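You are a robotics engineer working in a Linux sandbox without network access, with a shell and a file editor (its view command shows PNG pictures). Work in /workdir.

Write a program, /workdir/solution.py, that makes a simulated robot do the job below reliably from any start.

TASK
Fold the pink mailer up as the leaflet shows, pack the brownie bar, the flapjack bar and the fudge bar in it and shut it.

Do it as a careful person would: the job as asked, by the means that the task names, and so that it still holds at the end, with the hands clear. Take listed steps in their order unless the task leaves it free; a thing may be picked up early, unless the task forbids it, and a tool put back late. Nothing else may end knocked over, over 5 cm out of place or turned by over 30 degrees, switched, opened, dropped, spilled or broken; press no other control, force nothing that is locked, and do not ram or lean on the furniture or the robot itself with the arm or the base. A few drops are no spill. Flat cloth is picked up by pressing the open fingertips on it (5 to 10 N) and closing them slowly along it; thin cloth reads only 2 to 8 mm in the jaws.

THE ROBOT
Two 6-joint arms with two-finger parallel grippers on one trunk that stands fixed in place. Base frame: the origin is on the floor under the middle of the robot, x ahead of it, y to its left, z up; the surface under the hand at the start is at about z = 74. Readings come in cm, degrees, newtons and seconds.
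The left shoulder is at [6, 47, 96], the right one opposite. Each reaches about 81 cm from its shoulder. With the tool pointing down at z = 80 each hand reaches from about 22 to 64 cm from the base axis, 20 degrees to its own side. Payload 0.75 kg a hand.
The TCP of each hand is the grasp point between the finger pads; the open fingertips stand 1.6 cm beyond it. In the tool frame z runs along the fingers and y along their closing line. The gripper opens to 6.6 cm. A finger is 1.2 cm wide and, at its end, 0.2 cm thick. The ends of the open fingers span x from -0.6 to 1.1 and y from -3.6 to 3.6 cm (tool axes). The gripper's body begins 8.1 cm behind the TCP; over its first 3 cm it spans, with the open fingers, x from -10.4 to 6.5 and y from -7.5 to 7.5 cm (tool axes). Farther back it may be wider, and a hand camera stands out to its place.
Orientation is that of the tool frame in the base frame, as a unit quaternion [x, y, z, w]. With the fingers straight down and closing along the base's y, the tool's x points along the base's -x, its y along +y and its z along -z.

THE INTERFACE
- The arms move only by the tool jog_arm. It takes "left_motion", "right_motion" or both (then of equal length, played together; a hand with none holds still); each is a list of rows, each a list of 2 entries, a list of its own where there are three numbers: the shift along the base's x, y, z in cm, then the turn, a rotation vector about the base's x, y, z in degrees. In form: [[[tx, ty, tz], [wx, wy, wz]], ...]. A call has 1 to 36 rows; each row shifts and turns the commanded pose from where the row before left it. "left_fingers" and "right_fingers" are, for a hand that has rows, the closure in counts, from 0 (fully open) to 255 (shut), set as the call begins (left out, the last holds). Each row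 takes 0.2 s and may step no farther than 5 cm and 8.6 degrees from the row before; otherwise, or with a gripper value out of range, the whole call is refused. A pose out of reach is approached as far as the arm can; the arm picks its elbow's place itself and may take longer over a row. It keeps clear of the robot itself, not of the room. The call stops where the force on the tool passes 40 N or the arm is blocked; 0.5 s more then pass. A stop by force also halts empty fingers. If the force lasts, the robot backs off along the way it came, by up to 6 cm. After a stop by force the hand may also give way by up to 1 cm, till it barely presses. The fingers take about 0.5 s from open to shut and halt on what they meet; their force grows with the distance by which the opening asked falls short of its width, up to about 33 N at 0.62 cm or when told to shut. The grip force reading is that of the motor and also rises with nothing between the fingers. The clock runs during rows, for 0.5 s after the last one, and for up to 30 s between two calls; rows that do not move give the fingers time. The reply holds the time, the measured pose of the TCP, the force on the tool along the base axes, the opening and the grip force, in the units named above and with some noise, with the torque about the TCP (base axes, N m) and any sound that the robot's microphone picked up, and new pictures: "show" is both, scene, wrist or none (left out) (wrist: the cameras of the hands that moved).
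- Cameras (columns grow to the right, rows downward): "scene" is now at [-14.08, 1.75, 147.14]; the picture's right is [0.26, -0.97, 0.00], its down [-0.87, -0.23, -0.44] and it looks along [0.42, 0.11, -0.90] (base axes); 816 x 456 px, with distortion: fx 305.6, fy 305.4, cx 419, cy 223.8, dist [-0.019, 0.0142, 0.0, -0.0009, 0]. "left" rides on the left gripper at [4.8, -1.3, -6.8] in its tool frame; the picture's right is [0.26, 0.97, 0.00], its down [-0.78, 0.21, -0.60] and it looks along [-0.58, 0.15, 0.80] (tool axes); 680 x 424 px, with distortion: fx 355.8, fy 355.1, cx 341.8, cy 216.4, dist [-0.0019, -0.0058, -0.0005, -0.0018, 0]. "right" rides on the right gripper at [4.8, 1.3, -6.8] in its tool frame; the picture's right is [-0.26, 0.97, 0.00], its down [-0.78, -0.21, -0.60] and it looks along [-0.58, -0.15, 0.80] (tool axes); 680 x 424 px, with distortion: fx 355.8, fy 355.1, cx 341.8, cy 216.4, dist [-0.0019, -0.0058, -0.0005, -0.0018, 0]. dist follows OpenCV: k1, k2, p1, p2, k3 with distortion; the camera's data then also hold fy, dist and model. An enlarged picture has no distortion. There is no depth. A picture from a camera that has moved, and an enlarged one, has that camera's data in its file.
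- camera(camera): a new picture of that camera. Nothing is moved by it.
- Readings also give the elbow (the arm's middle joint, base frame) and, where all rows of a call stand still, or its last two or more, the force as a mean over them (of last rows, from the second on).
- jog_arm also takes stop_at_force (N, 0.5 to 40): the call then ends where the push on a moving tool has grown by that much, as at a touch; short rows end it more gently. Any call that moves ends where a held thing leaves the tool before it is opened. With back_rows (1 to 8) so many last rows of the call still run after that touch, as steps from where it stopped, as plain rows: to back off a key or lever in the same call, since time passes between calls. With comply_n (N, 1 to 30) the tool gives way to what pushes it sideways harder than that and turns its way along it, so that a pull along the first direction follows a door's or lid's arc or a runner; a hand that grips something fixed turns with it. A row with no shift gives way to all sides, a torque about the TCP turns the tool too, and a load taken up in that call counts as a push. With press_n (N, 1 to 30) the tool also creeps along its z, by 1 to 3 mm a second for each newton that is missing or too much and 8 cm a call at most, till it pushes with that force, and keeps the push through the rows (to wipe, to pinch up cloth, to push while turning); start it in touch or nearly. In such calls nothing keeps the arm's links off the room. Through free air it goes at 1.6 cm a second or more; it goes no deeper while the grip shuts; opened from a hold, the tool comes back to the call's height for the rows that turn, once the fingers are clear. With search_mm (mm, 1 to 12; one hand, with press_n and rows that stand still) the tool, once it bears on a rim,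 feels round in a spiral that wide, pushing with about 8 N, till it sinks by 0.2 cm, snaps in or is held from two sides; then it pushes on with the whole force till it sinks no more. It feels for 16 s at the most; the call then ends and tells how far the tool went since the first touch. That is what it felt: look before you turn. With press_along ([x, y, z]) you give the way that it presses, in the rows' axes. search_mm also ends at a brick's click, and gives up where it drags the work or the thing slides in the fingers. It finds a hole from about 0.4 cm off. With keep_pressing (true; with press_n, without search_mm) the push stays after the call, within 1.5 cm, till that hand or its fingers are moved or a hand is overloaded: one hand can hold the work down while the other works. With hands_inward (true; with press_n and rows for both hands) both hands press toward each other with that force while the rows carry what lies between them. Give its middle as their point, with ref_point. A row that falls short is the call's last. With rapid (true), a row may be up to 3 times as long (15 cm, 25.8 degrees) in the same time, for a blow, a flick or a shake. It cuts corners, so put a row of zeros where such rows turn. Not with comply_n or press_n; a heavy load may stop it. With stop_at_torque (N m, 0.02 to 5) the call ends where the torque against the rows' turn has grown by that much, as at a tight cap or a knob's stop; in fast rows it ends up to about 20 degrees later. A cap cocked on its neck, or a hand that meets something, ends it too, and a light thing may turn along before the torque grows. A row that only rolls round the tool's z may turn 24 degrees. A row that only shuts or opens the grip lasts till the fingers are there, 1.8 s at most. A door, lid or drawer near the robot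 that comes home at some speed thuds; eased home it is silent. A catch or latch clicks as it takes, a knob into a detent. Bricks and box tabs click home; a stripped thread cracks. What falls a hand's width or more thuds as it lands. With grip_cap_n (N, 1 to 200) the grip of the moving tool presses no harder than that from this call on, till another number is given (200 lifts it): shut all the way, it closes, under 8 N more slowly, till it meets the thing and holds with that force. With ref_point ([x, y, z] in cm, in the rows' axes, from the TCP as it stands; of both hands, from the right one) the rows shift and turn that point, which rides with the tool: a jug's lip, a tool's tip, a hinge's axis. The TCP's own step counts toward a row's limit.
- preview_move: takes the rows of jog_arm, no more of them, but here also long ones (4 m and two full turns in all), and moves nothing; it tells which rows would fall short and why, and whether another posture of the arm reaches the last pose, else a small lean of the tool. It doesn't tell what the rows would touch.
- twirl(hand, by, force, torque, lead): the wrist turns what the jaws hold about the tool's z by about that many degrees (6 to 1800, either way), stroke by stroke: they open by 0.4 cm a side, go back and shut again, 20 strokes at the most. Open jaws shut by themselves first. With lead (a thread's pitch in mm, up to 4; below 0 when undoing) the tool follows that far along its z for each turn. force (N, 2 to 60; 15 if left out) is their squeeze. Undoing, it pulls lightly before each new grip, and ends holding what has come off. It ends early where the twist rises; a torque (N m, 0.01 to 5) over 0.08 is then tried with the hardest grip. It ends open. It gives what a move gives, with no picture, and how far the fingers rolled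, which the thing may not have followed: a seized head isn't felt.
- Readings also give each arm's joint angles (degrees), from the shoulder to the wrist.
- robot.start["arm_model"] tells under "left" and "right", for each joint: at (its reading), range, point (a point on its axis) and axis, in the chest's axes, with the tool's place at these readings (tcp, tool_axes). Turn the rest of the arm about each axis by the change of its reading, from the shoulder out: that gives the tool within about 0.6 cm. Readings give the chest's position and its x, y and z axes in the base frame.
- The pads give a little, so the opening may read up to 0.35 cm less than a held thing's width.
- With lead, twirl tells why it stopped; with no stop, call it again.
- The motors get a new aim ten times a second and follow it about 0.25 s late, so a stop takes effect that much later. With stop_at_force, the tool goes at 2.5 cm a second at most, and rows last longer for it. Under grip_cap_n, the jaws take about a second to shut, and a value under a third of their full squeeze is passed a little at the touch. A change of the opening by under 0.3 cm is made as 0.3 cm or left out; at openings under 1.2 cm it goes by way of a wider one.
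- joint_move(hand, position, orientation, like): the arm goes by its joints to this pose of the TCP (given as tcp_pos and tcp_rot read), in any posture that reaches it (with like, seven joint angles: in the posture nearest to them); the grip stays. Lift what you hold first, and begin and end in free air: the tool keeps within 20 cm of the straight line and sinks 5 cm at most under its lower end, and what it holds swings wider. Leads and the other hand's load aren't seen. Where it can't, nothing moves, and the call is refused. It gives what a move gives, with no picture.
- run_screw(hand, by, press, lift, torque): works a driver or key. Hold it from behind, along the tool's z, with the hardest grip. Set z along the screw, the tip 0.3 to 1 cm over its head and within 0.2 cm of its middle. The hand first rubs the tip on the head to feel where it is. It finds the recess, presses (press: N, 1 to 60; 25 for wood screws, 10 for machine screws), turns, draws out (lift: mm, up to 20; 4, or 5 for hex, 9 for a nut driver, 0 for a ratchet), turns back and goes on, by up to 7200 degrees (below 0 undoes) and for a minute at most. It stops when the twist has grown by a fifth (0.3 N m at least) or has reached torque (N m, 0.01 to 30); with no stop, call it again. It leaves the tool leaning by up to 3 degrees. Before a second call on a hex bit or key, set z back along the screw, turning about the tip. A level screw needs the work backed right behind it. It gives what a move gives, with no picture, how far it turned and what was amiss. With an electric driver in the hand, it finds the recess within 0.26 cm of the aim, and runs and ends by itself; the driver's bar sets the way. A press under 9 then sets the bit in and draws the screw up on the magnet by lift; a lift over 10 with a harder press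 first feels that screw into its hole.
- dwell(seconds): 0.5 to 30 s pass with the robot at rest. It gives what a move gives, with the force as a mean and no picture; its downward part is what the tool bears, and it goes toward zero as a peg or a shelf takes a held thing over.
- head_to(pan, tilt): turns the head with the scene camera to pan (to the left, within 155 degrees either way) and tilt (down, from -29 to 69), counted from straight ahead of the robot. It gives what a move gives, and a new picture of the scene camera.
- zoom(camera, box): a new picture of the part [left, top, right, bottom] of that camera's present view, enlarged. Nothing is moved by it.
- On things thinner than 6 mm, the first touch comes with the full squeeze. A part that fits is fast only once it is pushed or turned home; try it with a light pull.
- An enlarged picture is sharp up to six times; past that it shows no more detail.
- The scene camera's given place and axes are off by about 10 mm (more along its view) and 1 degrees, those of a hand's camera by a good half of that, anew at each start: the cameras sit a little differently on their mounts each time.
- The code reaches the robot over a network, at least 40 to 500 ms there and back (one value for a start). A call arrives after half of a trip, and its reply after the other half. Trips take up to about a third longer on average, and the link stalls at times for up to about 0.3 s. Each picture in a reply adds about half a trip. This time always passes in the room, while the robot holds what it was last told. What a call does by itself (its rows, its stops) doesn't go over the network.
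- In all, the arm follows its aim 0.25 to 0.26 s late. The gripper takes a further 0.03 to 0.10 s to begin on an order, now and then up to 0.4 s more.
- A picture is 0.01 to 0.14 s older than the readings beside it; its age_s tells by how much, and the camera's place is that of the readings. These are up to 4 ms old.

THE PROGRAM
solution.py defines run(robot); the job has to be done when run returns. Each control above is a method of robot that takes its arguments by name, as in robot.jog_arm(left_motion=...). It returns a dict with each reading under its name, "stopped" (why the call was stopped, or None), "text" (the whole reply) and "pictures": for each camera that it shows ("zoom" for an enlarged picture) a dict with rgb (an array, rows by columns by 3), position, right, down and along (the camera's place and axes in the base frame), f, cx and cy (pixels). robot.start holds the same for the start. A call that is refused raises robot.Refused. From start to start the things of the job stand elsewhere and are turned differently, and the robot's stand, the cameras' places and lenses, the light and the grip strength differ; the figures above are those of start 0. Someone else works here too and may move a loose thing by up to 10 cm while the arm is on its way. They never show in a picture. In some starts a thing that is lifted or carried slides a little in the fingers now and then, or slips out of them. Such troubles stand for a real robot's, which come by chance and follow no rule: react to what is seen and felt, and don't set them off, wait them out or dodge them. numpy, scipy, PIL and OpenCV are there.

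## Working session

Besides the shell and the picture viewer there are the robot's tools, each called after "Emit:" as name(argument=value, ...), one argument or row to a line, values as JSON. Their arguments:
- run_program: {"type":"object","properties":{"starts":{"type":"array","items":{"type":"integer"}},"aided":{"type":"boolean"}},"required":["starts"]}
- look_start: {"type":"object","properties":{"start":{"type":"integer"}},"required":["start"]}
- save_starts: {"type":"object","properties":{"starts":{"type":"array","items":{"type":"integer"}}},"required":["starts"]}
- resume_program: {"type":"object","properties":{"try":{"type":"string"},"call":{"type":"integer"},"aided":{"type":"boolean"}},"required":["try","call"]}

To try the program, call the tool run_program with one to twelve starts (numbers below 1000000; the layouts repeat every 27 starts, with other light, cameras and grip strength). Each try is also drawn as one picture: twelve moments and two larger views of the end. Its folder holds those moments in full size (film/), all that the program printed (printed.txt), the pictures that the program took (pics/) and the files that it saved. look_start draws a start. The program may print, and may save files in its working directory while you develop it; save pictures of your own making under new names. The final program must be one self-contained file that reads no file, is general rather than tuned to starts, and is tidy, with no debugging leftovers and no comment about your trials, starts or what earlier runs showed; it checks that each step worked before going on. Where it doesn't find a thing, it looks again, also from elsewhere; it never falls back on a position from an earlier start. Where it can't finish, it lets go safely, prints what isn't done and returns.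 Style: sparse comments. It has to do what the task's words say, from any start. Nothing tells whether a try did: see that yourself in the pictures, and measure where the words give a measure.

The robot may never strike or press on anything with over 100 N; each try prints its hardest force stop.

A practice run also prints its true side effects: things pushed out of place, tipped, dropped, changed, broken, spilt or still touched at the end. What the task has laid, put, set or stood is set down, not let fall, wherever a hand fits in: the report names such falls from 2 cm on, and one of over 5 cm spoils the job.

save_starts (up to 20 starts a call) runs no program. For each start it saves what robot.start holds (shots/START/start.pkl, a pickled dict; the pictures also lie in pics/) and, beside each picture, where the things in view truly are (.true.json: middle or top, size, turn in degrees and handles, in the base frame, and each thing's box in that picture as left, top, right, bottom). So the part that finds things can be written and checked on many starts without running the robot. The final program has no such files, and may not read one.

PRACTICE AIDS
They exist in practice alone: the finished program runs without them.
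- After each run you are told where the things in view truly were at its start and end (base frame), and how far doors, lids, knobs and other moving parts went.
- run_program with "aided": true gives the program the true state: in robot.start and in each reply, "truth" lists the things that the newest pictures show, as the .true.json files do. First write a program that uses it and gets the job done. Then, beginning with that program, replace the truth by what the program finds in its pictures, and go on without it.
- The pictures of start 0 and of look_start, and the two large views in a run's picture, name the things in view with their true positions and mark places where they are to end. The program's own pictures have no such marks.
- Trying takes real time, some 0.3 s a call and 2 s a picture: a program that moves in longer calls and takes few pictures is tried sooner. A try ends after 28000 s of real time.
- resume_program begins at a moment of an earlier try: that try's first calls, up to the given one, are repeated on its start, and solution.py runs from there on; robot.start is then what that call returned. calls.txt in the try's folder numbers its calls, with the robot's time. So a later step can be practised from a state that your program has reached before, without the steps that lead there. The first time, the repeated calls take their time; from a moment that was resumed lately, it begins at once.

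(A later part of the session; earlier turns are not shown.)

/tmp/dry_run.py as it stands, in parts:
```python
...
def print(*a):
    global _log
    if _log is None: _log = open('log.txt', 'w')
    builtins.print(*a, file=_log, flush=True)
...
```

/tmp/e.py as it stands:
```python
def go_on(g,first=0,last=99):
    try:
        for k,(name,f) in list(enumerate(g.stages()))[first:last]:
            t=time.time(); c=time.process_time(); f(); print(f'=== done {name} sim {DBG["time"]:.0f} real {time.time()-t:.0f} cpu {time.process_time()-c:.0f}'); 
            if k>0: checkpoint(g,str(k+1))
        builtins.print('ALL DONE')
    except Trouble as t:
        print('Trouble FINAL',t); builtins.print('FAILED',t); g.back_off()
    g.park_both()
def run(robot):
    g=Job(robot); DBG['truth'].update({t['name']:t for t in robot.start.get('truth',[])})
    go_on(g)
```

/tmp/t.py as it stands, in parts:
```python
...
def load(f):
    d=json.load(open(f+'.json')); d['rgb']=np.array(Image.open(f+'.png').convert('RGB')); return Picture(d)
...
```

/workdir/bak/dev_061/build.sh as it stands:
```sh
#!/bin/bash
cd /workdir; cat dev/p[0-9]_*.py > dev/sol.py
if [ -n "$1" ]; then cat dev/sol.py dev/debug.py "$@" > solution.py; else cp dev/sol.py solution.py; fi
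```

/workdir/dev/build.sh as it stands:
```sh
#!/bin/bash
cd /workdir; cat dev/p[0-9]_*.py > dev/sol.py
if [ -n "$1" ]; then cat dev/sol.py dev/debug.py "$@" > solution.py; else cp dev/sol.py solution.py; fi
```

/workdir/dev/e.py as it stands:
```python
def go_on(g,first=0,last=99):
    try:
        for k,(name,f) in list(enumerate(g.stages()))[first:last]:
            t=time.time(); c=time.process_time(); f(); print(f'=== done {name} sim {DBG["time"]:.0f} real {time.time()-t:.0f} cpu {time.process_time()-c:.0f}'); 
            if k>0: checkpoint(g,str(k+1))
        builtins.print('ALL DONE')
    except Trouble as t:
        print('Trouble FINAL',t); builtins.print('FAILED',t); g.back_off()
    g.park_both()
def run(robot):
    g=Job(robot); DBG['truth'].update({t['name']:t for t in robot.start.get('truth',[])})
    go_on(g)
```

```bash
cd /workdir; python3 - <<'E'
import json
for s in range(27):
    T={}
    for cam in ('left','right','scene'):
        d=json.load(open(f'/workdir/shots/{s}/pics/000_{cam}.true.json')); d=d if isinstance(d,list) else d['things']
        T.update({t['name']:t for t in d})
    if s==0: print([k for k in T if 'pink mailer ' not in k])
    L=[t for k,t in T.items() if 'leaf' in k]
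    far=[(k[:4],t['centre'][:2],t['yaw']) for k,t in T.items() if k.endswith(' bar') and t['centre'][0]>51]
    if far: print(s,[(t.get('centre'),t.get('size'),t.get('yaw')) for t in L],far)
E
python3 - <<'E'
from PIL import Image
W=Image.new('RGB',(1632,456))
for k,s in enumerate((14,17)): W.paste(Image.open(f'/workdir/shots/{s}/pics/000_scene.png'),(816*k,0))
W.save('/tmp/m.png')
E
```

```text
['pink mailer', 'brownie bar', 'flapjack bar', 'fudge bar']
1 [] [('fudg', [58.1, -20.1], -29.0)]
2 [] [('fudg', [52.0, -30.3], 87.0)]
6 [] [('brow', [56.0, 23.0], -68.0), ('flap', [53.2, -33.4], 135.0), ('fudg', [59.8, -19.0], -169.0)]
7 [] [('flap', [54.9, -37.2], 18.0)]
8 [] [('fudg', [54.3, -29.8], 83.0)]
9 [] [('fudg', [57.6, -27.2], 104.0)]
10 [] [('fudg', [52.1, -22.7], 171.0)]
14 [] [('flap', [62.9, -17.4], 74.0)]
15 [] [('fudg', [53.0, -24.1], 138.0)]
16 [] [('fudg', [57.2, -24.1], 69.0)]
17 [] [('flap', [54.1, -42.4], 173.0), ('fudg', [60.4, -26.1], -35.0)]
19 [] [('fudg', [53.7, -21.9], -69.0)]
20 [] [('flap', [59.7, -36.7], -135.0)]
22 [] [('fudg', [54.8, -33.7], -38.0)]
23 [] [('fudg', [59.4, -33.4], 93.0)]
24 [] [('brow', [52.4, 31.0], -16.0), ('fudg', [53.6, -15.0], 139.0)]
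25 [] [('fudg', [51.7, -24.6], -144.0)]
26 [] [('fudg', [51.3, -31.8], 109.0)]
```

View /tmp/m.png

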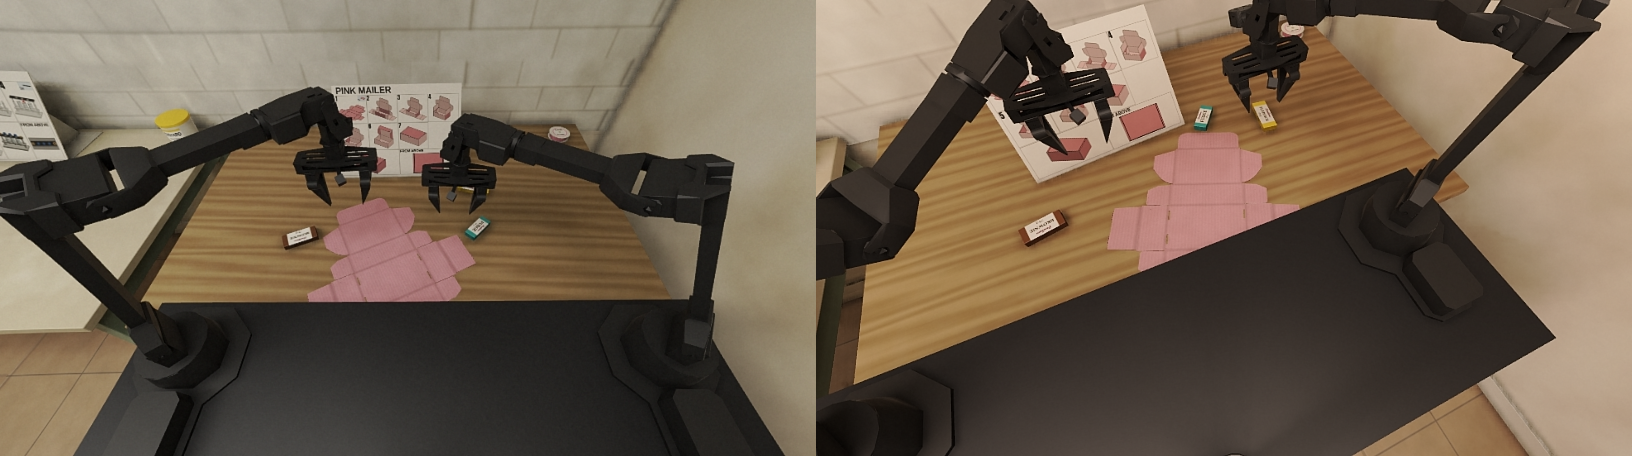

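```bash
cd /workdir; dev/build.sh /tmp/e.py; tail -5 solution.py; mkdir -p bak; cp -r dev bak/dev_065
```

```text
        print('Trouble FINAL',t); builtins.print('FAILED',t); g.back_off()
    g.park_both()
def run(robot):
    g=Job(robot); DBG['truth'].update({t['name']:t for t in robot.start.get('truth',[])})
    go_on(g)
```

Emit:
run_program(
  starts=[0,5,6,8,12,13,16,19,22,24],
  aided=true,
)

```text
start 0: the program ran to its end; ended at 1157 s after 532 calls; force stops 1, the hardest at 40 N; side effects: none; picture: runs/065_start0/film.png
truly, at the start (base frame, cm): pink mailer middle [25.7, 6.2, 74.1], turned -107.0 degrees; brownie bar middle [39.5, 37.4, 74.9], turned 27.0 degrees; pink mailer inside top [26.1, 6.1, 74.2], turned -107.0 degrees; flapjack bar middle [33.6, -37.9, 74.8], turned 20.0 degrees; fudge bar middle [40.1, -24.9, 74.8], turned -104.0 degrees; pink mailer left back ear middle [37.9, 15.1, 74.1], turned to 0.0 degrees (shut 90.0, open 0.0); pink mailer left wall top middle [30.4, 21.7, 74.1], turned to 0.0 degrees (shut 90.0, open 0.0); pink mailer left outer wall middle [29.4, 18.4, 74.1], turned to 0.0 degrees (shut 90.0, open 0.0); pink mailer left inner wall middle [31.4, 24.9, 74.1], turned to 0.0 degrees (shut 90.0, open 0.0); pink mailer left lid wing middle [46.8, 11.5, 74.1], turned to 0.0 degrees (shut 90.0, open 0.0); pink mailer back wall middle [34.6, 3.5, 74.1], turned to -0.0 degrees (shut 90.0, open 0.0); pink mailer left front ear middle [20.4, 20.4, 74.1], turned to -0.0 degrees (shut 90.0, open 0.0); pink mailer lid middle [43.4, 0.8, 74.1], turned to -0.0 degrees (shut 90.0, open 0.0); pink mailer tuck flap middle [51.9, -1.7, 74.1], turned to -0.0 degrees (shut 90.0, open 0.0); pink mailer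 right back ear middle [31.0, -8.0, 74.1], turned to 0.0 degrees (shut 90.0, open 0.0); pink mailer right inner wall middle [20.1, -12.6, 74.1], turned to 0.0 degrees (shut 90.0, open 0.0)
truly, at the end (base frame, cm): pink mailer middle [40.5, 0.8, 74.1], turned -88.0 degrees; brownie bar middle [40.9, 5.8, 75.1], turned 1.0 degrees; pink mailer inside top [40.9, 0.9, 74.2], turned -88.0 degrees; pink mailer left wall top middle [40.2, 10.2, 80.5], turned to 87.6 degrees (shut 90.0, open 0.0); pink mailer left front ear middle [36.8, 10.1, 77.2], turned to 89.6 degrees (shut 90.0, open 0.0); pink mailer left outer wall middle [40.2, 10.4, 77.3], turned to 89.6 degrees (shut 90.0, open 0.0); pink mailer left inner wall middle [40.2, 10.0, 77.4], turned to 92.7 degrees (shut 90.0, open 0.0); pink mailer left lid wing middle [40.2, 9.3, 77.9], turned to 97.6 degrees (shut 90.0, open 0.0); pink mailer right wall top middle [40.8, -8.5, 80.5], turned to 90.1 degrees (shut 90.0, open 0.0); pink mailer lid middle [40.5, 0.8, 80.3], turned to 91.3 degrees (shut 90.0, open 0.0); pink mailer front wall middle [34.4, 0.7, 77.3], turned to 89.4 degrees (shut 90.0, open 0.0); pink mailer tuck flap middle [34.6, 0.7, 77.2], turned to 88.3 degrees (shut 90.0, open 0.0)
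truly, parts that move: pink mailer left back ear turns from 90 (shut) to 0 (open) degrees: 0 at the start, -29 to 172 on the way, 89.6 at the end; pink mailer left wall top turns from 90 (shut) to 0 (open) degrees: 0 at the start, -0.5 to 101.7 on the way, 87.6 at the end; pink mailer left outer wall turns from 90 (shut) to 0 (open) degrees: 0 at the start, -5.6 to 90.6 on the way, 89.6 at the end; pink mailer left inner wall turns from 90 (shut) to 0 (open) degrees: 0 at the start, 0 to 107.2 on the way, 92.7 at the end; pink mailer left lid wing turns from 90 (shut) to 0 (open) degrees: 0 at the start, -11.4 to 172 on the way, 97.6 at the end; pink mailer back wall turns from 90 (shut) to 0 (open) degrees: -0 at the start, -0 to 146.2 on the way, 90.7 at the end; pink mailer left front ear turns from 90 (shut) to 0 (open) degrees: -0 at the start, -36.6 to 172 on the way, 89.6 at the end; pink mailer lid turns from 90 (shut) to 0 (open) degrees: -0 at the start, -2.2 to 91.3 on the way, 91.3 at the end
ALL DONE

start 5: the program crashed; ended at 815 s after 353 calls; force stops 0; side effects: none; picture: runs/065_start5/film.png
truly, at the start (base frame, cm): pink mailer middle [31.8, -8.1, 74.1], turned -115.0 degrees; brownie bar middle [26.3, 37.7, 74.9], turned 118.0 degrees; pink mailer inside top [32.1, -8.3, 74.2], turned -115.0 degrees; flapjack bar middle [29.7, -34.9, 74.8], turned 12.0 degrees; fudge bar middle [46.3, -32.6, 74.8], turned 177.0 degrees; pink mailer left outer wall middle [37.1, 3.5, 74.1], turned to 0.0 degrees (shut 90.0, open 0.0); pink mailer left wall top middle [38.5, 6.7, 74.1], turned to 0.0 degrees (shut 90.0, open 0.0); pink mailer left front ear middle [28.5, 6.7, 74.1], turned to -0.0 degrees (shut 90.0, open 0.0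); pink mailer left inner wall middle [39.9, 9.7, 74.1], turned to 0.0 degrees (shut 90.0, open 0.0); pink mailer left back ear middle [45.1, -0.9, 74.1], turned to 0.0 degrees (shut 90.0, open 0.0); pink mailer front wall middle [23.3, -4.2, 74.1], turned to 0.0 degrees (shut 90.0, open 0.0); pink mailer back wall middle [40.2, -12.0, 74.1], turned to -0.0 degrees (shut 90.0, open 0.0); pink mailer right lid wing middle [44.1, -26.0, 74.1], turned to 0.0 degrees (shut 90.0, open 0.0); pink mailer right back ear middle [35.1, -22.9, 74.1], turned to 0.0 degrees (shut 90.0, open 0.0); pink mailer left lid wing middle [53.4, -5.7, 74.1], turned to 0.0 degrees (shut 90.0, open 0.0); pink mailer lid middle [48.6, -15.8, 74.1], turned to -0.0 degrees (shut 90.0, open 0.0)
truly, at the end (base frame, cm): pink mailer middle [42.3, 0.8, 74.1], turned -93.0 degrees; brownie bar middle [41.9, 43.9, 74.9], turned 140.0 degrees; pink mailer inside top [42.7, 0.8, 74.2], turned -93.0 degrees; flapjack bar middle [42.6, -46.5, 74.8], turned -143.0 degrees; fudge bar middle [31.9, -42.4, 74.8], turned 40.0 degrees; pink mailer left inner wall middle [42.7, 10.0, 77.4], turned to 92.6 degrees (shut 90.0, open 0.0); pink mailer left outer wall middle [42.7, 10.4, 77.3], turned to 89.6 degrees (shut 90.0, open 0.0); pink mailer left front ear middle [39.2, 10.4, 77.3], turned to 89.5 degrees (shut 90.0, open 0.0); pink mailer left wall top middle [42.7, 10.2, 80.5], turned to 87.7 degrees (shut 90.0, open 0.0); pink mailer left back ear middle [46.3, 10.0, 77.3], turned to 89.6 degrees (shut 90.0, open 0.0); pink mailer right inner wall middle [41.3, -17.6, 77.2], turned to 9.9 degrees (shut 90.0, open 0.0); pink mailer front wall middle [36.0, 1.2, 77.3], turned to 87.1 degrees (shut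 90.0, open 0.0); pink mailer back wall middle [48.5, 0.5, 77.3], turned to 87.2 degrees (shut 90.0, open 0.0); pink mailer right wall top middle [41.4, -15.3, 74.7], turned to 34.5 degrees (shut 90.0, open 0.0); pink mailer left lid wing middle [49.4, 11.7, 86.6], turned to 1.7 degrees (shut 90.0, open 0.0); pink mailer right outer wall middle [41.6, -11.9, 74.3], turned to 4.0 degrees (shut 90.0, open 0.0)
truly, parts that move: pink mailer left outer wall turns from 90 (shut) to 0 (open) degrees: 0 at the start, -1.3 to 90.4 on the way, 89.6 at the end; pink mailer left wall top turns from 90 (shut) to 0 (open) degrees: 0 at the start, -0.4 to 102.7 on the way, 87.7 at the end; pink mailer left front ear turns from 90 (shut) to 0 (open) degrees: -0 at the start, -27.5 to 172 on the way, 89.5 at the end; pink mailer left inner wall turns from 90 (shut) to 0 (open) degrees: 0 at the start, 0 to 107.6 on the way, 92.6 at the end; pink mailer left back ear turns from 90 (shut) to 0 (open) degrees: 0 at the start, -28.3 to 172 on the way, 89.6 at the end; pink mailer front wall turns from 90 (shut) to 0 (open) degrees: 0 at the start, 0 to 152.5 on the way, 87.1 at the end; pink mailer back wall turns from 90 (shut) to 0 (open) degrees: -0 at the start, -0 to 147.4 on the way, 87.2 at the end; pink mailer right lid wing turns from 90 (shut) to 0 (open) degrees: 0 at the start, 0 to 0 on the way, 0 at the end
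Traceback (most recent call last):
  File "solution.py", line 1897, in run
    go_on(g)
    ~~~~~^^^
  File "solution.py", line 1889, in go_on
    t=time.time(); c=time.process_time(); f(); print(f'=== done {name} sim {DBG["time"]:.0f} real {time.time()-t:.0f} cpu {time.process_time()-c:.0f}');
                                          ~^^
  File "solution.py", line 1696, in <lambda>
    ('the left side wall', lambda: self.lock_side(left, right)), ('the right side wall', lambda: self.lock_side(right, left)),
                                                                                                 ~~~~~~~~~~~~~~^^^^^^^^^^^^^
  File "solution.py", line 1652, in lock_side
    work(self.crease_side)
    ~~~~^^^^^^^^^^^^^^^^^^
  File "solution.py", line 1646, in work
    self.attempt(action, arm, holder)
    ~~~~~~~~~~~~^^^^^^^^^^^^^^^^^^^^^
  File "solution.py", line 1546, in attempt
    return action(*arguments)
  File "solution.py", line 1255, in crease_side
    self.look(reply, 0.6, [inner] * flat)
                          ~~~~~~~~^~~~~~
TypeError: can't multiply sequence by non-int of type 'numpy.bool'

start 6: the program crashed; ended at 1039 s after 409 calls; force stops 0; side effects: none; picture: runs/065_start6/film.png
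truly, at the start (base frame, cm): pink mailer middle [31.2, -0.8, 74.1], turned -86.0 degrees; brownie bar middle [56.0, 23.0, 74.9], turned -68.0 degrees; pink mailer inside top [31.6, -0.8, 74.2], turned -86.0 degrees; flapjack bar middle [53.2, -33.4, 74.8], turned 135.0 degrees; fudge bar middle [59.8, -19.0, 74.8], turned -169.0 degrees; pink mailer right outer wall middle [32.1, -13.6, 74.1], turned to 0.0 degrees (shut 90.0, open 0.0); pink mailer left outer wall middle [30.3, 11.9, 74.1], turned to 0.0 degrees (shut 90.0, open 0.0); pink mailer right wall top middle [32.3, -17.0, 74.1], turned to 0.0 degrees (shut 90.0, open 0.0); pink mailer left wall top middle [30.1, 15.4, 74.1], turned to 0.0 degrees (shut 90.0, open 0.0); pink mailer right inner wall middle [32.5, -20.4, 74.1], turned to 0.0 degrees (shut 90.0, open 0.0); pink mailer left back ear middle [39.5, 11.8, 74.1], turned to 0.0 degrees (shut 90.0, open 0.0); pink mailer left inner wall middle [29.9, 18.7, 74.1], turned to 0.0 degrees (shut 90.0, open 0.0); pink mailer right back ear middle [41.1, -12.3, 74.1], turned to 0.0 degrees (shut 90.0, open 0.0); pink mailer right front ear middle [22.9, -13.5, 74.1], turned to -0.0 degrees (shut 90.0, open 0.0); pink mailer left front ear middle [21.3, 10.6, 74.1], turned to -0.0 degrees (shut 90.0, open 0.0); pink mailer back wall middle [40.5, -0.2, 74.1], turned to -0.0 degrees (shut 90.0, open 0.0)
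truly, at the end (base frame, cm): pink mailer middle [40.6, 1.1, 74.1], turned -90.0 degrees; brownie bar middle [42.0, 43.4, 74.9], turned -40.0 degrees; pink mailer inside top [41.0, 1.1, 74.2], turned -90.0 degrees; flapjack bar middle [41.9, -42.9, 74.8], turned 39.0 degrees; fudge bar middle [30.5, -47.3, 74.8], turned 40.0 degrees; pink mailer left inner wall middle [40.5, 10.3, 77.4], turned to 92.1 degrees (shut 90.0, open 0.0); pink mailer left outer wall middle [40.5, 10.7, 77.3], turned to 89.6 degrees (shut 90.0, open 0.0); pink mailer left front ear middle [37.0, 10.5, 77.3], turned to 89.5 degrees (shut 90.0, open 0.0); pink mailer left wall top middle [40.5, 10.5, 80.5], turned to 88.2 degrees (shut 90.0, open 0.0); pink mailer left back ear middle [44.0, 10.5, 77.3], turned to 89.5 degrees (shut 90.0, open 0.0); pink mailer right inner wall middle [40.7, -17.3, 77.2], turned to 10.8 degrees (shut 90.0, open 0.0); pink mailer front wall middle [34.3, 1.1, 77.3], turned to 87.2 degrees (shut 90.0, open 0.0); pink mailer back wall middle [46.8, 1.2, 77.3], turned to 87.2 degrees (shut 90.0, open 0.0); pink mailer right wall top middle [40.7, -15.0, 74.7], turned to 34.0 degrees (shut 90.0, open 0.0); pink mailer left lid wing middle [47.2, 12.3, 86.6], turned to -2.2 degrees (shut 90.0, open 0.0); pink mailer lid middle [47.2, 1.2, 86.5], turned to 0.5 degrees (shut 90.0, open 0.0)
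truly, parts that move: pink mailer right outer wall turns from 90 (shut) to 0 (open) degrees: 0 at the start, -0.1 to 4.1 on the way, 4.1 at the end; pink mailer left outer wall turns from 90 (shut) to 0 (open) degrees: 0 at the start, -1.2 to 90.6 on the way, 89.6 at the end; pink mailer right wall top turns from 90 (shut) to 0 (open) degrees: 0 at the start, -0.2 to 34 on the way, 34 at the end; pink mailer left wall top turns from 90 (shut) to 0 (open) degrees: 0 at the start, -0.1 to 102.1 on the way, 88.2 at the end; pink mailer right inner wall turns from 90 (shut) to 0 (open) degrees: 0 at the start, 0 to 28 on the way, 10.8 at the end; pink mailer left back ear turns from 90 (shut) to 0 (open) degrees: 0 at the start, -27.6 to 172 on the way, 89.5 at the end; pink mailer left inner wall turns from 90 (shut) to 0 (open) degrees: 0 at the start, 0 to 106.6 on the way, 92.1 at the end; pink mailer right back ear turns from 90 (shut) to 0 (open) degrees: 0 at the start, -20.6 to 172 on the way, 101 at the end
Traceback (most recent call last):
  File "solution.py", line 1897, in run
    go_on(g)
    ~~~~~^^^
  File "solution.py", line 1889, in go_on
    t=time.time(); c=time.process_time(); f(); print(f'=== done {name} sim {DBG["time"]:.0f} real {time.time()-t:.0f} cpu {time.process_time()-c:.0f}');
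                                          ~^^
  File "solution.py", line 1696, in <lambda>
    ('the left side wall', lambda: self.lock_side(left, right)), ('the right side wall', lambda: self.lock_side(right, left)),
                                                                                                 ~~~~~~~~~~~~~~^^^^^^^^^^^^^
  File "solution.py", line 1652, in lock_side
    work(self.crease_side)
    ~~~~^^^^^^^^^^^^^^^^^^
  File "solution.py", line 1646, in work
    self.attempt(action, arm, holder)
    ~~~~~~~~~~~~^^^^^^^^^^^^^^^^^^^^^
  File "solution.py", line 1546, in attempt
    return action(*arguments)
  File "solution.py", line 1255, in crease_side
    self.look(reply, 0.6, [inner] * flat)
                          ~~~~~~~~^~~~~~
TypeError: can't multiply sequence by non-int of type 'numpy.bool'

start 8: the program crashed; ended at 864 s after 358 calls; force stops 0; side effects: none; picture: runs/065_start8/film.png
truly, at the start (base frame, cm): pink mailer middle [29.8, 2.3, 74.1], turned -79.0 degrees; brownie bar middle [38.6, 27.3, 74.9], turned 161.0 degrees; pink mailer inside top [30.2, 2.4, 74.2], turned -79.0 degrees; flapjack bar middle [41.4, -35.1, 74.8], turned 124.0 degrees; fudge bar middle [54.3, -29.8, 74.8], turned 83.0 degrees; pink mailer right inner wall middle [33.5, -16.9, 74.1], turned to 0.0 degrees (shut 90.0, open 0.0); pink mailer left outer wall middle [27.3, 14.9, 74.1], turned to 0.0 degrees (shut 90.0, open 0.0); pink mailer right wall top middle [32.9, -13.6, 74.1], turned to 0.0 degrees (shut 90.0, open 0.0); pink mailer front wall middle [20.7, 0.6, 74.1], turned to 0.0 degrees (shut 90.0, open 0.0); pink mailer back wall middle [38.9, 4.1, 74.1], turned to -0.0 degrees (shut 90.0, open 0.0); pink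 mailer left wall top middle [26.7, 18.3, 74.1], turned to 0.0 degrees (shut 90.0, open 0.0); pink mailer left back ear middle [36.4, 15.9, 74.1], turned to 0.0 degrees (shut 90.0, open 0.0); pink mailer right outer wall middle [32.2, -10.2, 74.1], turned to 0.0 degrees (shut 90.0, open 0.0); pink mailer right back ear middle [41.1, -7.7, 74.1], turned to 0.0 degrees (shut 90.0, open 0.0); pink mailer left inner wall middle [26.0, 21.6, 74.1], turned to 0.0 degrees (shut 90.0, open 0.0); pink mailer right front ear middle [23.1, -11.2, 74.1], turned to -0.0 degrees (shut 90.0, open 0.0)
truly, at the end (base frame, cm): pink mailer middle [40.7, 0.0, 74.1], turned -91.0 degrees; brownie bar middle [43.1, 42.3, 74.9], turned -41.0 degrees; pink mailer inside top [41.1, -0.1, 74.2], turned -91.0 degrees; flapjack bar middle [40.7, -44.1, 74.8], turned 39.0 degrees; fudge bar middle [29.6, -48.0, 74.8], turned -140.0 degrees; pink mailer left inner wall middle [40.9, 9.1, 77.4], turned to 92.6 degrees (shut 90.0, open 0.0); pink mailer left outer wall middle [40.9, 9.6, 77.3], turned to 89.6 degrees (shut 90.0, open 0.0); pink mailer left front ear middle [37.3, 9.4, 77.3], turned to 89.5 degrees (shut 90.0, open 0.0); pink mailer left wall top middle [40.9, 9.3, 80.5], turned to 87.7 degrees (shut 90.0, open 0.0); pink mailer left back ear middle [44.4, 9.2, 77.3], turned to 89.5 degrees (shut 90.0, open 0.0); pink mailer right inner wall middle [40.3, -18.5, 77.3], turned to 10.7 degrees (shut 90.0, open 0.0); pink mailer front wall middle [34.4, 0.1, 77.3], turned to 87.1 degrees (shut 90.0, open 0.0); pink mailer back wall middle [46.9, -0.2, 77.3], turned to 87.1 degrees (shut 90.0, open 0.0); pink mailer right wall top middle [40.4, -16.2, 74.8], turned to 33.2 degrees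 (shut 90.0, open 0.0); pink mailer left lid wing middle [47.7, 11.0, 86.6], turned to -1.8 degrees (shut 90.0, open 0.0); pink mailer lid middle [47.4, -0.2, 86.5], turned to 0.5 degrees (shut 90.0, open 0.0)
truly, parts that move: pink mailer right inner wall turns from 90 (shut) to 0 (open) degrees: 0 at the start, -0.2 to 27.9 on the way, 10.7 at the end; pink mailer left outer wall turns from 90 (shut) to 0 (open) degrees: 0 at the start, -1.4 to 90.4 on the way, 89.6 at the end; pink mailer right wall top turns from 90 (shut) to 0 (open) degrees: 0 at the start, -0.3 to 33.2 on the way, 33.2 at the end; pink mailer front wall turns from 90 (shut) to 0 (open) degrees: 0 at the start, 0 to 154.8 on the way, 87.1 at the end; pink mailer back wall turns from 90 (shut) to 0 (open) degrees: -0 at the start, -0 to 146.3 on the way, 87.1 at the end; pink mailer left wall top turns from 90 (shut) to 0 (open) degrees: 0 at the start, -0.4 to 101.9 on the way, 87.7 at the end; pink mailer left back ear turns from 90 (shut) to 0 (open) degrees: 0 at the start, -28.9 to 172 on the way, 89.5 at the end; pink mailer right outer wall turns from 90 (shut) to 0 (open) degrees: 0 at the start, -0.1 to 4.9 on the way, 4.9 at the end
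Traceback (most recent call last):
  File "solution.py", line 1897, in run
    go_on(g)
    ~~~~~^^^
  File "solution.py", line 1889, in go_on
    t=time.time(); c=time.process_time(); f(); print(f'=== done {name} sim {DBG["time"]:.0f} real {time.time()-t:.0f} cpu {time.process_time()-c:.0f}');
                                          ~^^
  File "solution.py", line 1696, in <lambda>
    ('the left side wall', lambda: self.lock_side(left, right)), ('the right side wall', lambda: self.lock_side(right, left)),
                                                                                                 ~~~~~~~~~~~~~~^^^^^^^^^^^^^
  File "solution.py", line 1652, in lock_side
    work(self.crease_side)
    ~~~~^^^^^^^^^^^^^^^^^^
  File "solution.py", line 1646, in work
    self.attempt(action, arm, holder)
    ~~~~~~~~~~~~^^^^^^^^^^^^^^^^^^^^^
  File "solution.py", line 1546, in attempt
    return action(*arguments)
  File "solution.py", line 1255, in crease_side
    self.look(reply, 0.6, [inner] * flat)
                          ~~~~~~~~^~~~~~
TypeError: can't multiply sequence by non-int of type 'numpy.bool'

start 12: the program crashed; ended at 853 s after 370 calls; force stops 0; side effects: none; picture: runs/065_start12/film.png
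truly, at the start (base frame, cm): pink mailer middle [27.5, 1.3, 74.1], turned -93.0 degrees; brownie bar middle [35.1, 45.7, 74.9], turned 27.0 degrees; pink mailer inside top [27.9, 1.3, 74.2], turned -93.0 degrees; flapjack bar middle [27.0, -39.9, 74.8], turned -95.0 degrees; fudge bar middle [33.5, -23.6, 74.8], turned 15.0 degrees; pink mailer left back ear middle [37.2, 12.9, 74.1], turned to 0.0 degrees (shut 90.0, open 0.0); pink mailer left outer wall middle [28.1, 14.1, 74.1], turned to 0.0 degrees (shut 90.0, open 0.0); pink mailer left wall top middle [28.2, 17.5, 74.1], turned to 0.0 degrees (shut 90.0, open 0.0); pink mailer right back ear middle [36.1, -11.2, 74.1], turned to 0.0 degrees (shut 90.0, open 0.0); pink mailer right outer wall middle [26.9, -11.5, 74.1], turned to 0.0 degrees (shut 90.0, open 0.0); pink mailer right wall top middle [26.8, -14.9, 74.1], turned to 0.0 degrees (shut 90.0, open 0.0); pink mailer left inner wall middle [28.4, 20.9, 74.1], turned to 0.0 degrees (shut 90.0, open 0.0); pink mailer right inner wall middle [26.6, -18.3, 74.1], turned to 0.0 degrees (shut 90.0, open 0.0); pink mailer back wall middle [36.8, 0.9, 74.1], turned to -0.0 degrees (shut 90.0, open 0.0); pink mailer left lid wing middle [46.6, 11.6, 74.1], turned to 0.0 degrees (shut 90.0, open 0.0); pink mailer right lid wing middle [45.6, -10.7, 74.1], turned to 0.0 degrees (shut 90.0, open 0.0)
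truly, at the end (base frame, cm): pink mailer middle [40.8, -0.1, 74.1], turned -92.0 degrees; brownie bar middle [35.1, 45.7, 74.9], turned 27.0 degrees; pink mailer inside top [41.2, -0.1, 74.2], turned -92.0 degrees; flapjack bar middle [27.0, -39.9, 74.8], turned -95.0 degrees; fudge bar middle [41.3, -43.3, 74.8], turned -140.0 degrees; pink mailer left inner wall middle [41.1, 9.1, 77.4], turned to 92.6 degrees (shut 90.0, open 0.0); pink mailer left front ear middle [37.6, 9.4, 77.3], turned to 89.5 degrees (shut 90.0, open 0.0); pink mailer left outer wall middle [41.1, 9.5, 77.3], turned to 89.6 degrees (shut 90.0, open 0.0); pink mailer left wall top middle [41.1, 9.3, 80.5], turned to 87.6 degrees (shut 90.0, open 0.0); pink mailer left back ear middle [44.6, 9.2, 77.3], turned to 89.5 degrees (shut 90.0, open 0.0); pink mailer front wall middle [34.5, 0.1, 77.3], turned to 87.5 degrees (shut 90.0, open 0.0); pink mailer right inner wall middle [40.2, -16.4, 80.1], turned to 26.8 degrees (shut 90.0, open 0.0); pink mailer right wall top middle [40.2, -15.7, 76.8], turned to 30.9 degrees (shut 90.0, open 0.0); pink mailer back wall middle [47.0, -0.3, 77.3], turned to 87.4 degrees (shut 90.0, open 0.0); pink mailer right outer wall middle [40.3, -12.6, 75.3], turned to 22.7 degrees (shut 90.0, open 0.0); pink mailer lid middle [47.4, -0.3, 86.5], turned to 0.5 degrees (shut 90.0, open 0.0)
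truly, parts that move: pink mailer left back ear turns from 90 (shut) to 0 (open) degrees: 0 at the start, -28.3 to 172 on the way, 89.5 at the end; pink mailer left outer wall turns from 90 (shut) to 0 (open) degrees: 0 at the start, -5.5 to 90.5 on the way, 89.6 at the end; pink mailer left wall top turns from 90 (shut) to 0 (open) degrees: 0 at the start, -0.5 to 100.1 on the way, 87.6 at the end; pink mailer right back ear turns from 90 (shut) to 0 (open) degrees: 0 at the start, -19.6 to 172 on the way, 89.9 at the end; pink mailer right outer wall turns from 90 (shut) to 0 (open) degrees: 0 at the start, -0.1 to 54 on the way, 22.7 at the end; pink mailer right wall top turns from 90 (shut) to 0 (open) degrees: 0 at the start, -3.7 to 62.1 on the way, 30.9 at the end; pink mailer left inner wall turns from 90 (shut) to 0 (open) degrees: 0 at the start, 0 to 106.8 on the way, 92.6 at the end; pink mailer right inner wall turns from 90 (shut) to 0 (open) degrees: 0 at the start, 0 to 53.7 on the way, 26.8 at the end
Traceback (most recent call last):
  File "solution.py", line 1897, in run
    go_on(g)
    ~~~~~^^^
  File "solution.py", line 1889, in go_on
    t=time.time(); c=time.process_time(); f(); print(f'=== done {name} sim {DBG["time"]:.0f} real {time.time()-t:.0f} cpu {time.process_time()-c:.0f}');
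                                          ~^^
  File "solution.py", line 1696, in <lambda>
    ('the left side wall', lambda: self.lock_side(left, right)), ('the right side wall', lambda: self.lock_side(right, left)),
                                                                                                 ~~~~~~~~~~~~~~^^^^^^^^^^^^^
  File "solution.py", line 1652, in lock_side
    work(self.crease_side)
    ~~~~^^^^^^^^^^^^^^^^^^
  File "solution.py", line 1646, in work
    self.attempt(action, arm, holder)
    ~~~~~~~~~~~~^^^^^^^^^^^^^^^^^^^^^
  File "solution.py", line 1546, in attempt
    return action(*arguments)
  File "solution.py", line 1255, in crease_side
    self.look(reply, 0.6, [inner] * flat)
                          ~~~~~~~~^~~~~~
TypeError: can't multiply sequence by non-int of type 'numpy.bool'

start 13: the program crashed; ended at 833 s after 357 calls; force stops 0; side effects: none; picture: runs/065_start13/film.png
truly, at the start (base frame, cm): pink mailer middle [28.7, -1.1, 74.1], turned -70.0 degrees; brownie bar middle [37.5, 31.0, 74.9], turned 131.0 degrees; pink mailer inside top [29.1, -1.0, 74.2], turned -70.0 degrees; flapjack bar middle [36.9, -34.5, 74.8], turned -138.0 degrees; fudge bar middle [48.4, -26.7, 74.8], turned 156.0 degrees; pink mailer right inner wall middle [35.3, -19.6, 74.1], turned to 0.0 degrees (shut 90.0, open 0.0); pink mailer left back ear middle [33.2, 13.3, 74.1], turned to 0.0 degrees (shut 90.0, open 0.0); pink mailer right wall top middle [34.2, -16.4, 74.1], turned to 0.0 degrees (shut 90.0, open 0.0); pink mailer left outer wall middle [24.4, 10.9, 74.1], turned to 0.0 degrees (shut 90.0, open 0.0); pink mailer left lid wing middle [42.5, 15.7, 74.1], turned to 0.0 degrees (shut 90.0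, open 0.0); pink mailer back wall middle [37.5, 2.0, 74.1], turned to -0.0 degrees (shut 90.0, open 0.0); pink mailer left wall top middle [23.2, 14.1, 74.1], turned to 0.0 degrees (shut 90.0, open 0.0); pink mailer right outer wall middle [33.0, -13.2, 74.1], turned to 0.0 degrees (shut 90.0, open 0.0); pink mailer left inner wall middle [22.1, 17.3, 74.1], turned to 0.0 degrees (shut 90.0, open 0.0); pink mailer right back ear middle [41.4, -9.4, 74.1], turned to 0.0 degrees (shut 90.0, open 0.0); pink mailer lid middle [46.1, 5.1, 74.1], turned to -0.0 degrees (shut 90.0, open 0.0)
truly, at the end (base frame, cm): pink mailer middle [40.5, 0.5, 74.1], turned -90.0 degrees; brownie bar middle [42.4, 42.6, 74.9], turned 141.0 degrees; pink mailer inside top [40.9, 0.5, 74.2], turned -90.0 degrees; flapjack bar middle [41.1, -43.6, 74.8], turned -140.0 degrees; fudge bar middle [29.6, -48.0, 74.8], turned 40.0 degrees; pink mailer left inner wall middle [40.6, 9.6, 77.4], turned to 92.7 degrees (shut 90.0, open 0.0); pink mailer left outer wall middle [40.6, 10.1, 77.3], turned to 89.6 degrees (shut 90.0, open 0.0); pink mailer left wall top middle [40.6, 9.8, 80.5], turned to 87.6 degrees (shut 90.0, open 0.0); pink mailer left front ear middle [37.0, 9.9, 77.3], turned to 89.5 degrees (shut 90.0, open 0.0); pink mailer front wall middle [34.3, 0.5, 77.3], turned to 87.1 degrees (shut 90.0, open 0.0); pink mailer right inner wall middle [40.4, -15.6, 80.3], turned to 13.1 degrees (shut 90.0, open 0.0); pink mailer back wall middle [46.8, 0.4, 77.3], turned to 87.3 degrees (shut 90.0, open 0.0); pink mailer right wall top middle [40.4, -15.0, 77.0], turned to 43.1 degrees (shut 90.0, open 0.0); pink mailer left lid wing middle [46.7, 11.5, 86.7], turned to 12.9 degrees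 (shut 90.0, open 0.0); pink mailer lid middle [47.1, 0.4, 86.5], turned to 0.4 degrees (shut 90.0, open 0.0); pink mailer right outer wall middle [40.4, -12.0, 75.4], turned to 24.4 degrees (shut 90.0, open 0.0)
truly, parts that move: pink mailer right inner wall turns from 90 (shut) to 0 (open) degrees: 0 at the start, 0 to 29.8 on the way, 13.1 at the end; pink mailer left back ear turns from 90 (shut) to 0 (open) degrees: 0 at the start, -26.4 to 172 on the way, 89.5 at the end; pink mailer right wall top turns from 90 (shut) to 0 (open) degrees: 0 at the start, -0.2 to 83.2 on the way, 43.1 at the end; pink mailer left outer wall turns from 90 (shut) to 0 (open) degrees: 0 at the start, -1.1 to 90.5 on the way, 89.6 at the end; pink mailer left lid wing turns from 90 (shut) to 0 (open) degrees: 0 at the start, 0 to 40.8 on the way, 12.9 at the end; pink mailer back wall turns from 90 (shut) to 0 (open) degrees: -0 at the start, -0 to 147.6 on the way, 87.3 at the end; pink mailer left wall top turns from 90 (shut) to 0 (open) degrees: 0 at the start, -3.8 to 100.1 on the way, 87.6 at the end; pink mailer right outer wall turns from 90 (shut) to 0 (open) degrees: 0 at the start, -0.1 to 56.7 on the way, 24.4 at the end
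Traceback (most recent call last):
  File "solution.py", line 1897, in run
    go_on(g)
    ~~~~~^^^
  File "solution.py", line 1889, in go_on
    t=time.time(); c=time.process_time(); f(); print(f'=== done {name} sim {DBG["time"]:.0f} real {time.time()-t:.0f} cpu {time.process_time()-c:.0f}');
                                          ~^^
  File "solution.py", line 1696, in <lambda>
    ('the left side wall', lambda: self.lock_side(left, right)), ('the right side wall', lambda: self.lock_side(right, left)),
                                                                                                 ~~~~~~~~~~~~~~^^^^^^^^^^^^^
  File "solution.py", line 1652, in lock_side
    work(self.crease_side)
    ~~~~^^^^^^^^^^^^^^^^^^
  File "solution.py", line 1646, in work
    self.attempt(action, arm, holder)
    ~~~~~~~~~~~~^^^^^^^^^^^^^^^^^^^^^
  File "solution.py", line 1546, in attempt
    return action(*arguments)
  File "solution.py", line 1255, in crease_side
    self.look(reply, 0.6, [inner] * flat)
                          ~~~~~~~~^~~~~~
TypeError: can't multiply sequence by non-int of type 'numpy.bool'

start 16: the program crashed; ended at 879 s after 376 calls; force stops 0; side effects: none; picture: runs/065_start16/film.png
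truly, at the start (base frame, cm): pink mailer middle [32.0, 8.6, 74.1], turned -112.0 degrees; brownie bar middle [44.8, 34.6, 74.9], turned 21.0 degrees; pink mailer inside top [32.3, 8.4, 74.2], turned -112.0 degrees; flapjack bar middle [46.6, -20.8, 74.8], turned -102.0 degrees; fudge bar middle [57.2, -24.1, 74.8], turned 69.0 degrees; pink mailer left front ear middle [27.9, 23.2, 74.1], turned to -0.0 degrees (shut 90.0, open 0.0); pink mailer left outer wall middle [36.7, 20.5, 74.1], turned to 0.0 degrees (shut 90.0, open 0.0); pink mailer right inner wall middle [24.7, -9.6, 74.1], turned to 0.0 degrees (shut 90.0, open 0.0); pink mailer front wall middle [23.3, 12.0, 74.1], turned to 0.0 degrees (shut 90.0, open 0.0); pink mailer right wall top middle [25.9, -6.5, 74.1], turned to 0.0 degrees (shut 90.0, open 0.0); pink mailer left wall top middle [38.0, 23.7, 74.1], turned to 0.0 degrees (shut 90.0, open 0.0); pink mailer right outer wall middle [27.2, -3.3, 74.1], turned to 0.0 degrees (shut 90.0, open 0.0); pink mailer left inner wall middle [39.2, 26.8, 74.1], turned to 0.0 degrees (shut 90.0, open 0.0); pink mailer right back ear middle [36.0, -6.0, 74.1], turned to 0.0 degrees (shut 90.0, open 0.0); pink mailer left back ear middle [44.9, 16.4, 74.1], turned to 0.0 degrees (shut 90.0, open 0.0); pink mailer back wall middle [40.6, 5.1, 74.1], turned to -0.0 degrees (shut 90.0, open 0.0)
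truly, at the end (base frame, cm): pink mailer middle [42.0, 0.5, 74.1], turned -94.0 degrees; brownie bar middle [41.4, 43.6, 74.9], turned 140.0 degrees; pink mailer inside top [42.4, 0.5, 74.2], turned -94.0 degrees; flapjack bar middle [31.1, -47.0, 74.8], turned 40.0 degrees; fudge bar middle [42.4, -43.1, 74.8], turned 40.0 degrees; pink mailer left inner wall middle [42.7, 9.6, 77.4], turned to 92.5 degrees (shut 90.0, open 0.0); pink mailer left front ear middle [39.2, 10.1, 77.3], turned to 89.5 degrees (shut 90.0, open 0.0); pink mailer left outer wall middle [42.7, 10.1, 77.3], turned to 89.6 degrees (shut 90.0, open 0.0); pink mailer left wall top middle [42.7, 9.8, 80.5], turned to 87.8 degrees (shut 90.0, open 0.0); pink mailer left back ear middle [46.2, 9.6, 77.3], turned to 89.5 degrees (shut 90.0, open 0.0); pink mailer front wall middle [35.8, 0.9, 77.3], turned to 87.2 degrees (shut 90.0, open 0.0); pink mailer right inner wall middle [40.7, -18.0, 77.1], turned to 11.3 degrees (shut 90.0, open 0.0); pink mailer back wall middle [48.3, 0.0, 77.3], turned to 87.2 degrees (shut 90.0, open 0.0); pink mailer right wall top middle [40.9, -15.6, 74.6], turned to 32.6 degrees (shut 90.0, open 0.0); pink mailer lid middle [48.7, 0.0, 86.5], turned to 0.7 degrees (shut 90.0, open 0.0); pink mailer left lid wing middle [49.6, 11.1, 86.6], turned to -2.1 degrees (shut 90.0, open 0.0)
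truly, parts that move: pink mailer left front ear turns from 90 (shut) to 0 (open) degrees: -0 at the start, -30 to 172 on the way, 89.5 at the end; pink mailer left outer wall turns from 90 (shut) to 0 (open) degrees: 0 at the start, -1.9 to 90.4 on the way, 89.6 at the end; pink mailer right inner wall turns from 90 (shut) to 0 (open) degrees: 0 at the start, 0 to 29.9 on the way, 11.3 at the end; pink mailer front wall turns from 90 (shut) to 0 (open) degrees: 0 at the start, 0 to 153.5 on the way, 87.2 at the end; pink mailer right wall top turns from 90 (shut) to 0 (open) degrees: 0 at the start, -0.4 to 32.6 on the way, 32.6 at the end; pink mailer left wall top turns from 90 (shut) to 0 (open) degrees: 0 at the start, -0.4 to 102 on the way, 87.8 at the end; pink mailer right outer wall turns from 90 (shut) to 0 (open) degrees: 0 at the start, -0.3 to 3.5 on the way, 3.5 at the end; pink mailer left inner wall turns from 90 (shut) to 0 (open) degrees: 0 at the start, 0 to 107 on the way, 92.5 at the end
Traceback (most recent call last):
  File "solution.py", line 1897, in run
    go_on(g)
    ~~~~~^^^
  File "solution.py", line 1889, in go_on
    t=time.time(); c=time.process_time(); f(); print(f'=== done {name} sim {DBG["time"]:.0f} real {time.time()-t:.0f} cpu {time.process_time()-c:.0f}');
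                                          ~^^
  File "solution.py", line 1696, in <lambda>
    ('the left side wall', lambda: self.lock_side(left, right)), ('the right side wall', lambda: self.lock_side(right, left)),
                                                                                                 ~~~~~~~~~~~~~~^^^^^^^^^^^^^
  File "solution.py", line 1652, in lock_side
    work(self.crease_side)
    ~~~~^^^^^^^^^^^^^^^^^^
  File "solution.py", line 1646, in work
    self.attempt(action, arm, holder)
    ~~~~~~~~~~~~^^^^^^^^^^^^^^^^^^^^^
  File "solution.py", line 1546, in attempt
    return action(*arguments)
  File "solution.py", line 1255, in crease_side
    self.look(reply, 0.6, [inner] * flat)
                          ~~~~~~~~^~~~~~
TypeError: can't multiply sequence by non-int of type 'numpy.bool'

start 19: the program crashed; ended at 737 s after 327 calls; force stops 0; side effects: none; picture: runs/065_start19/film.png
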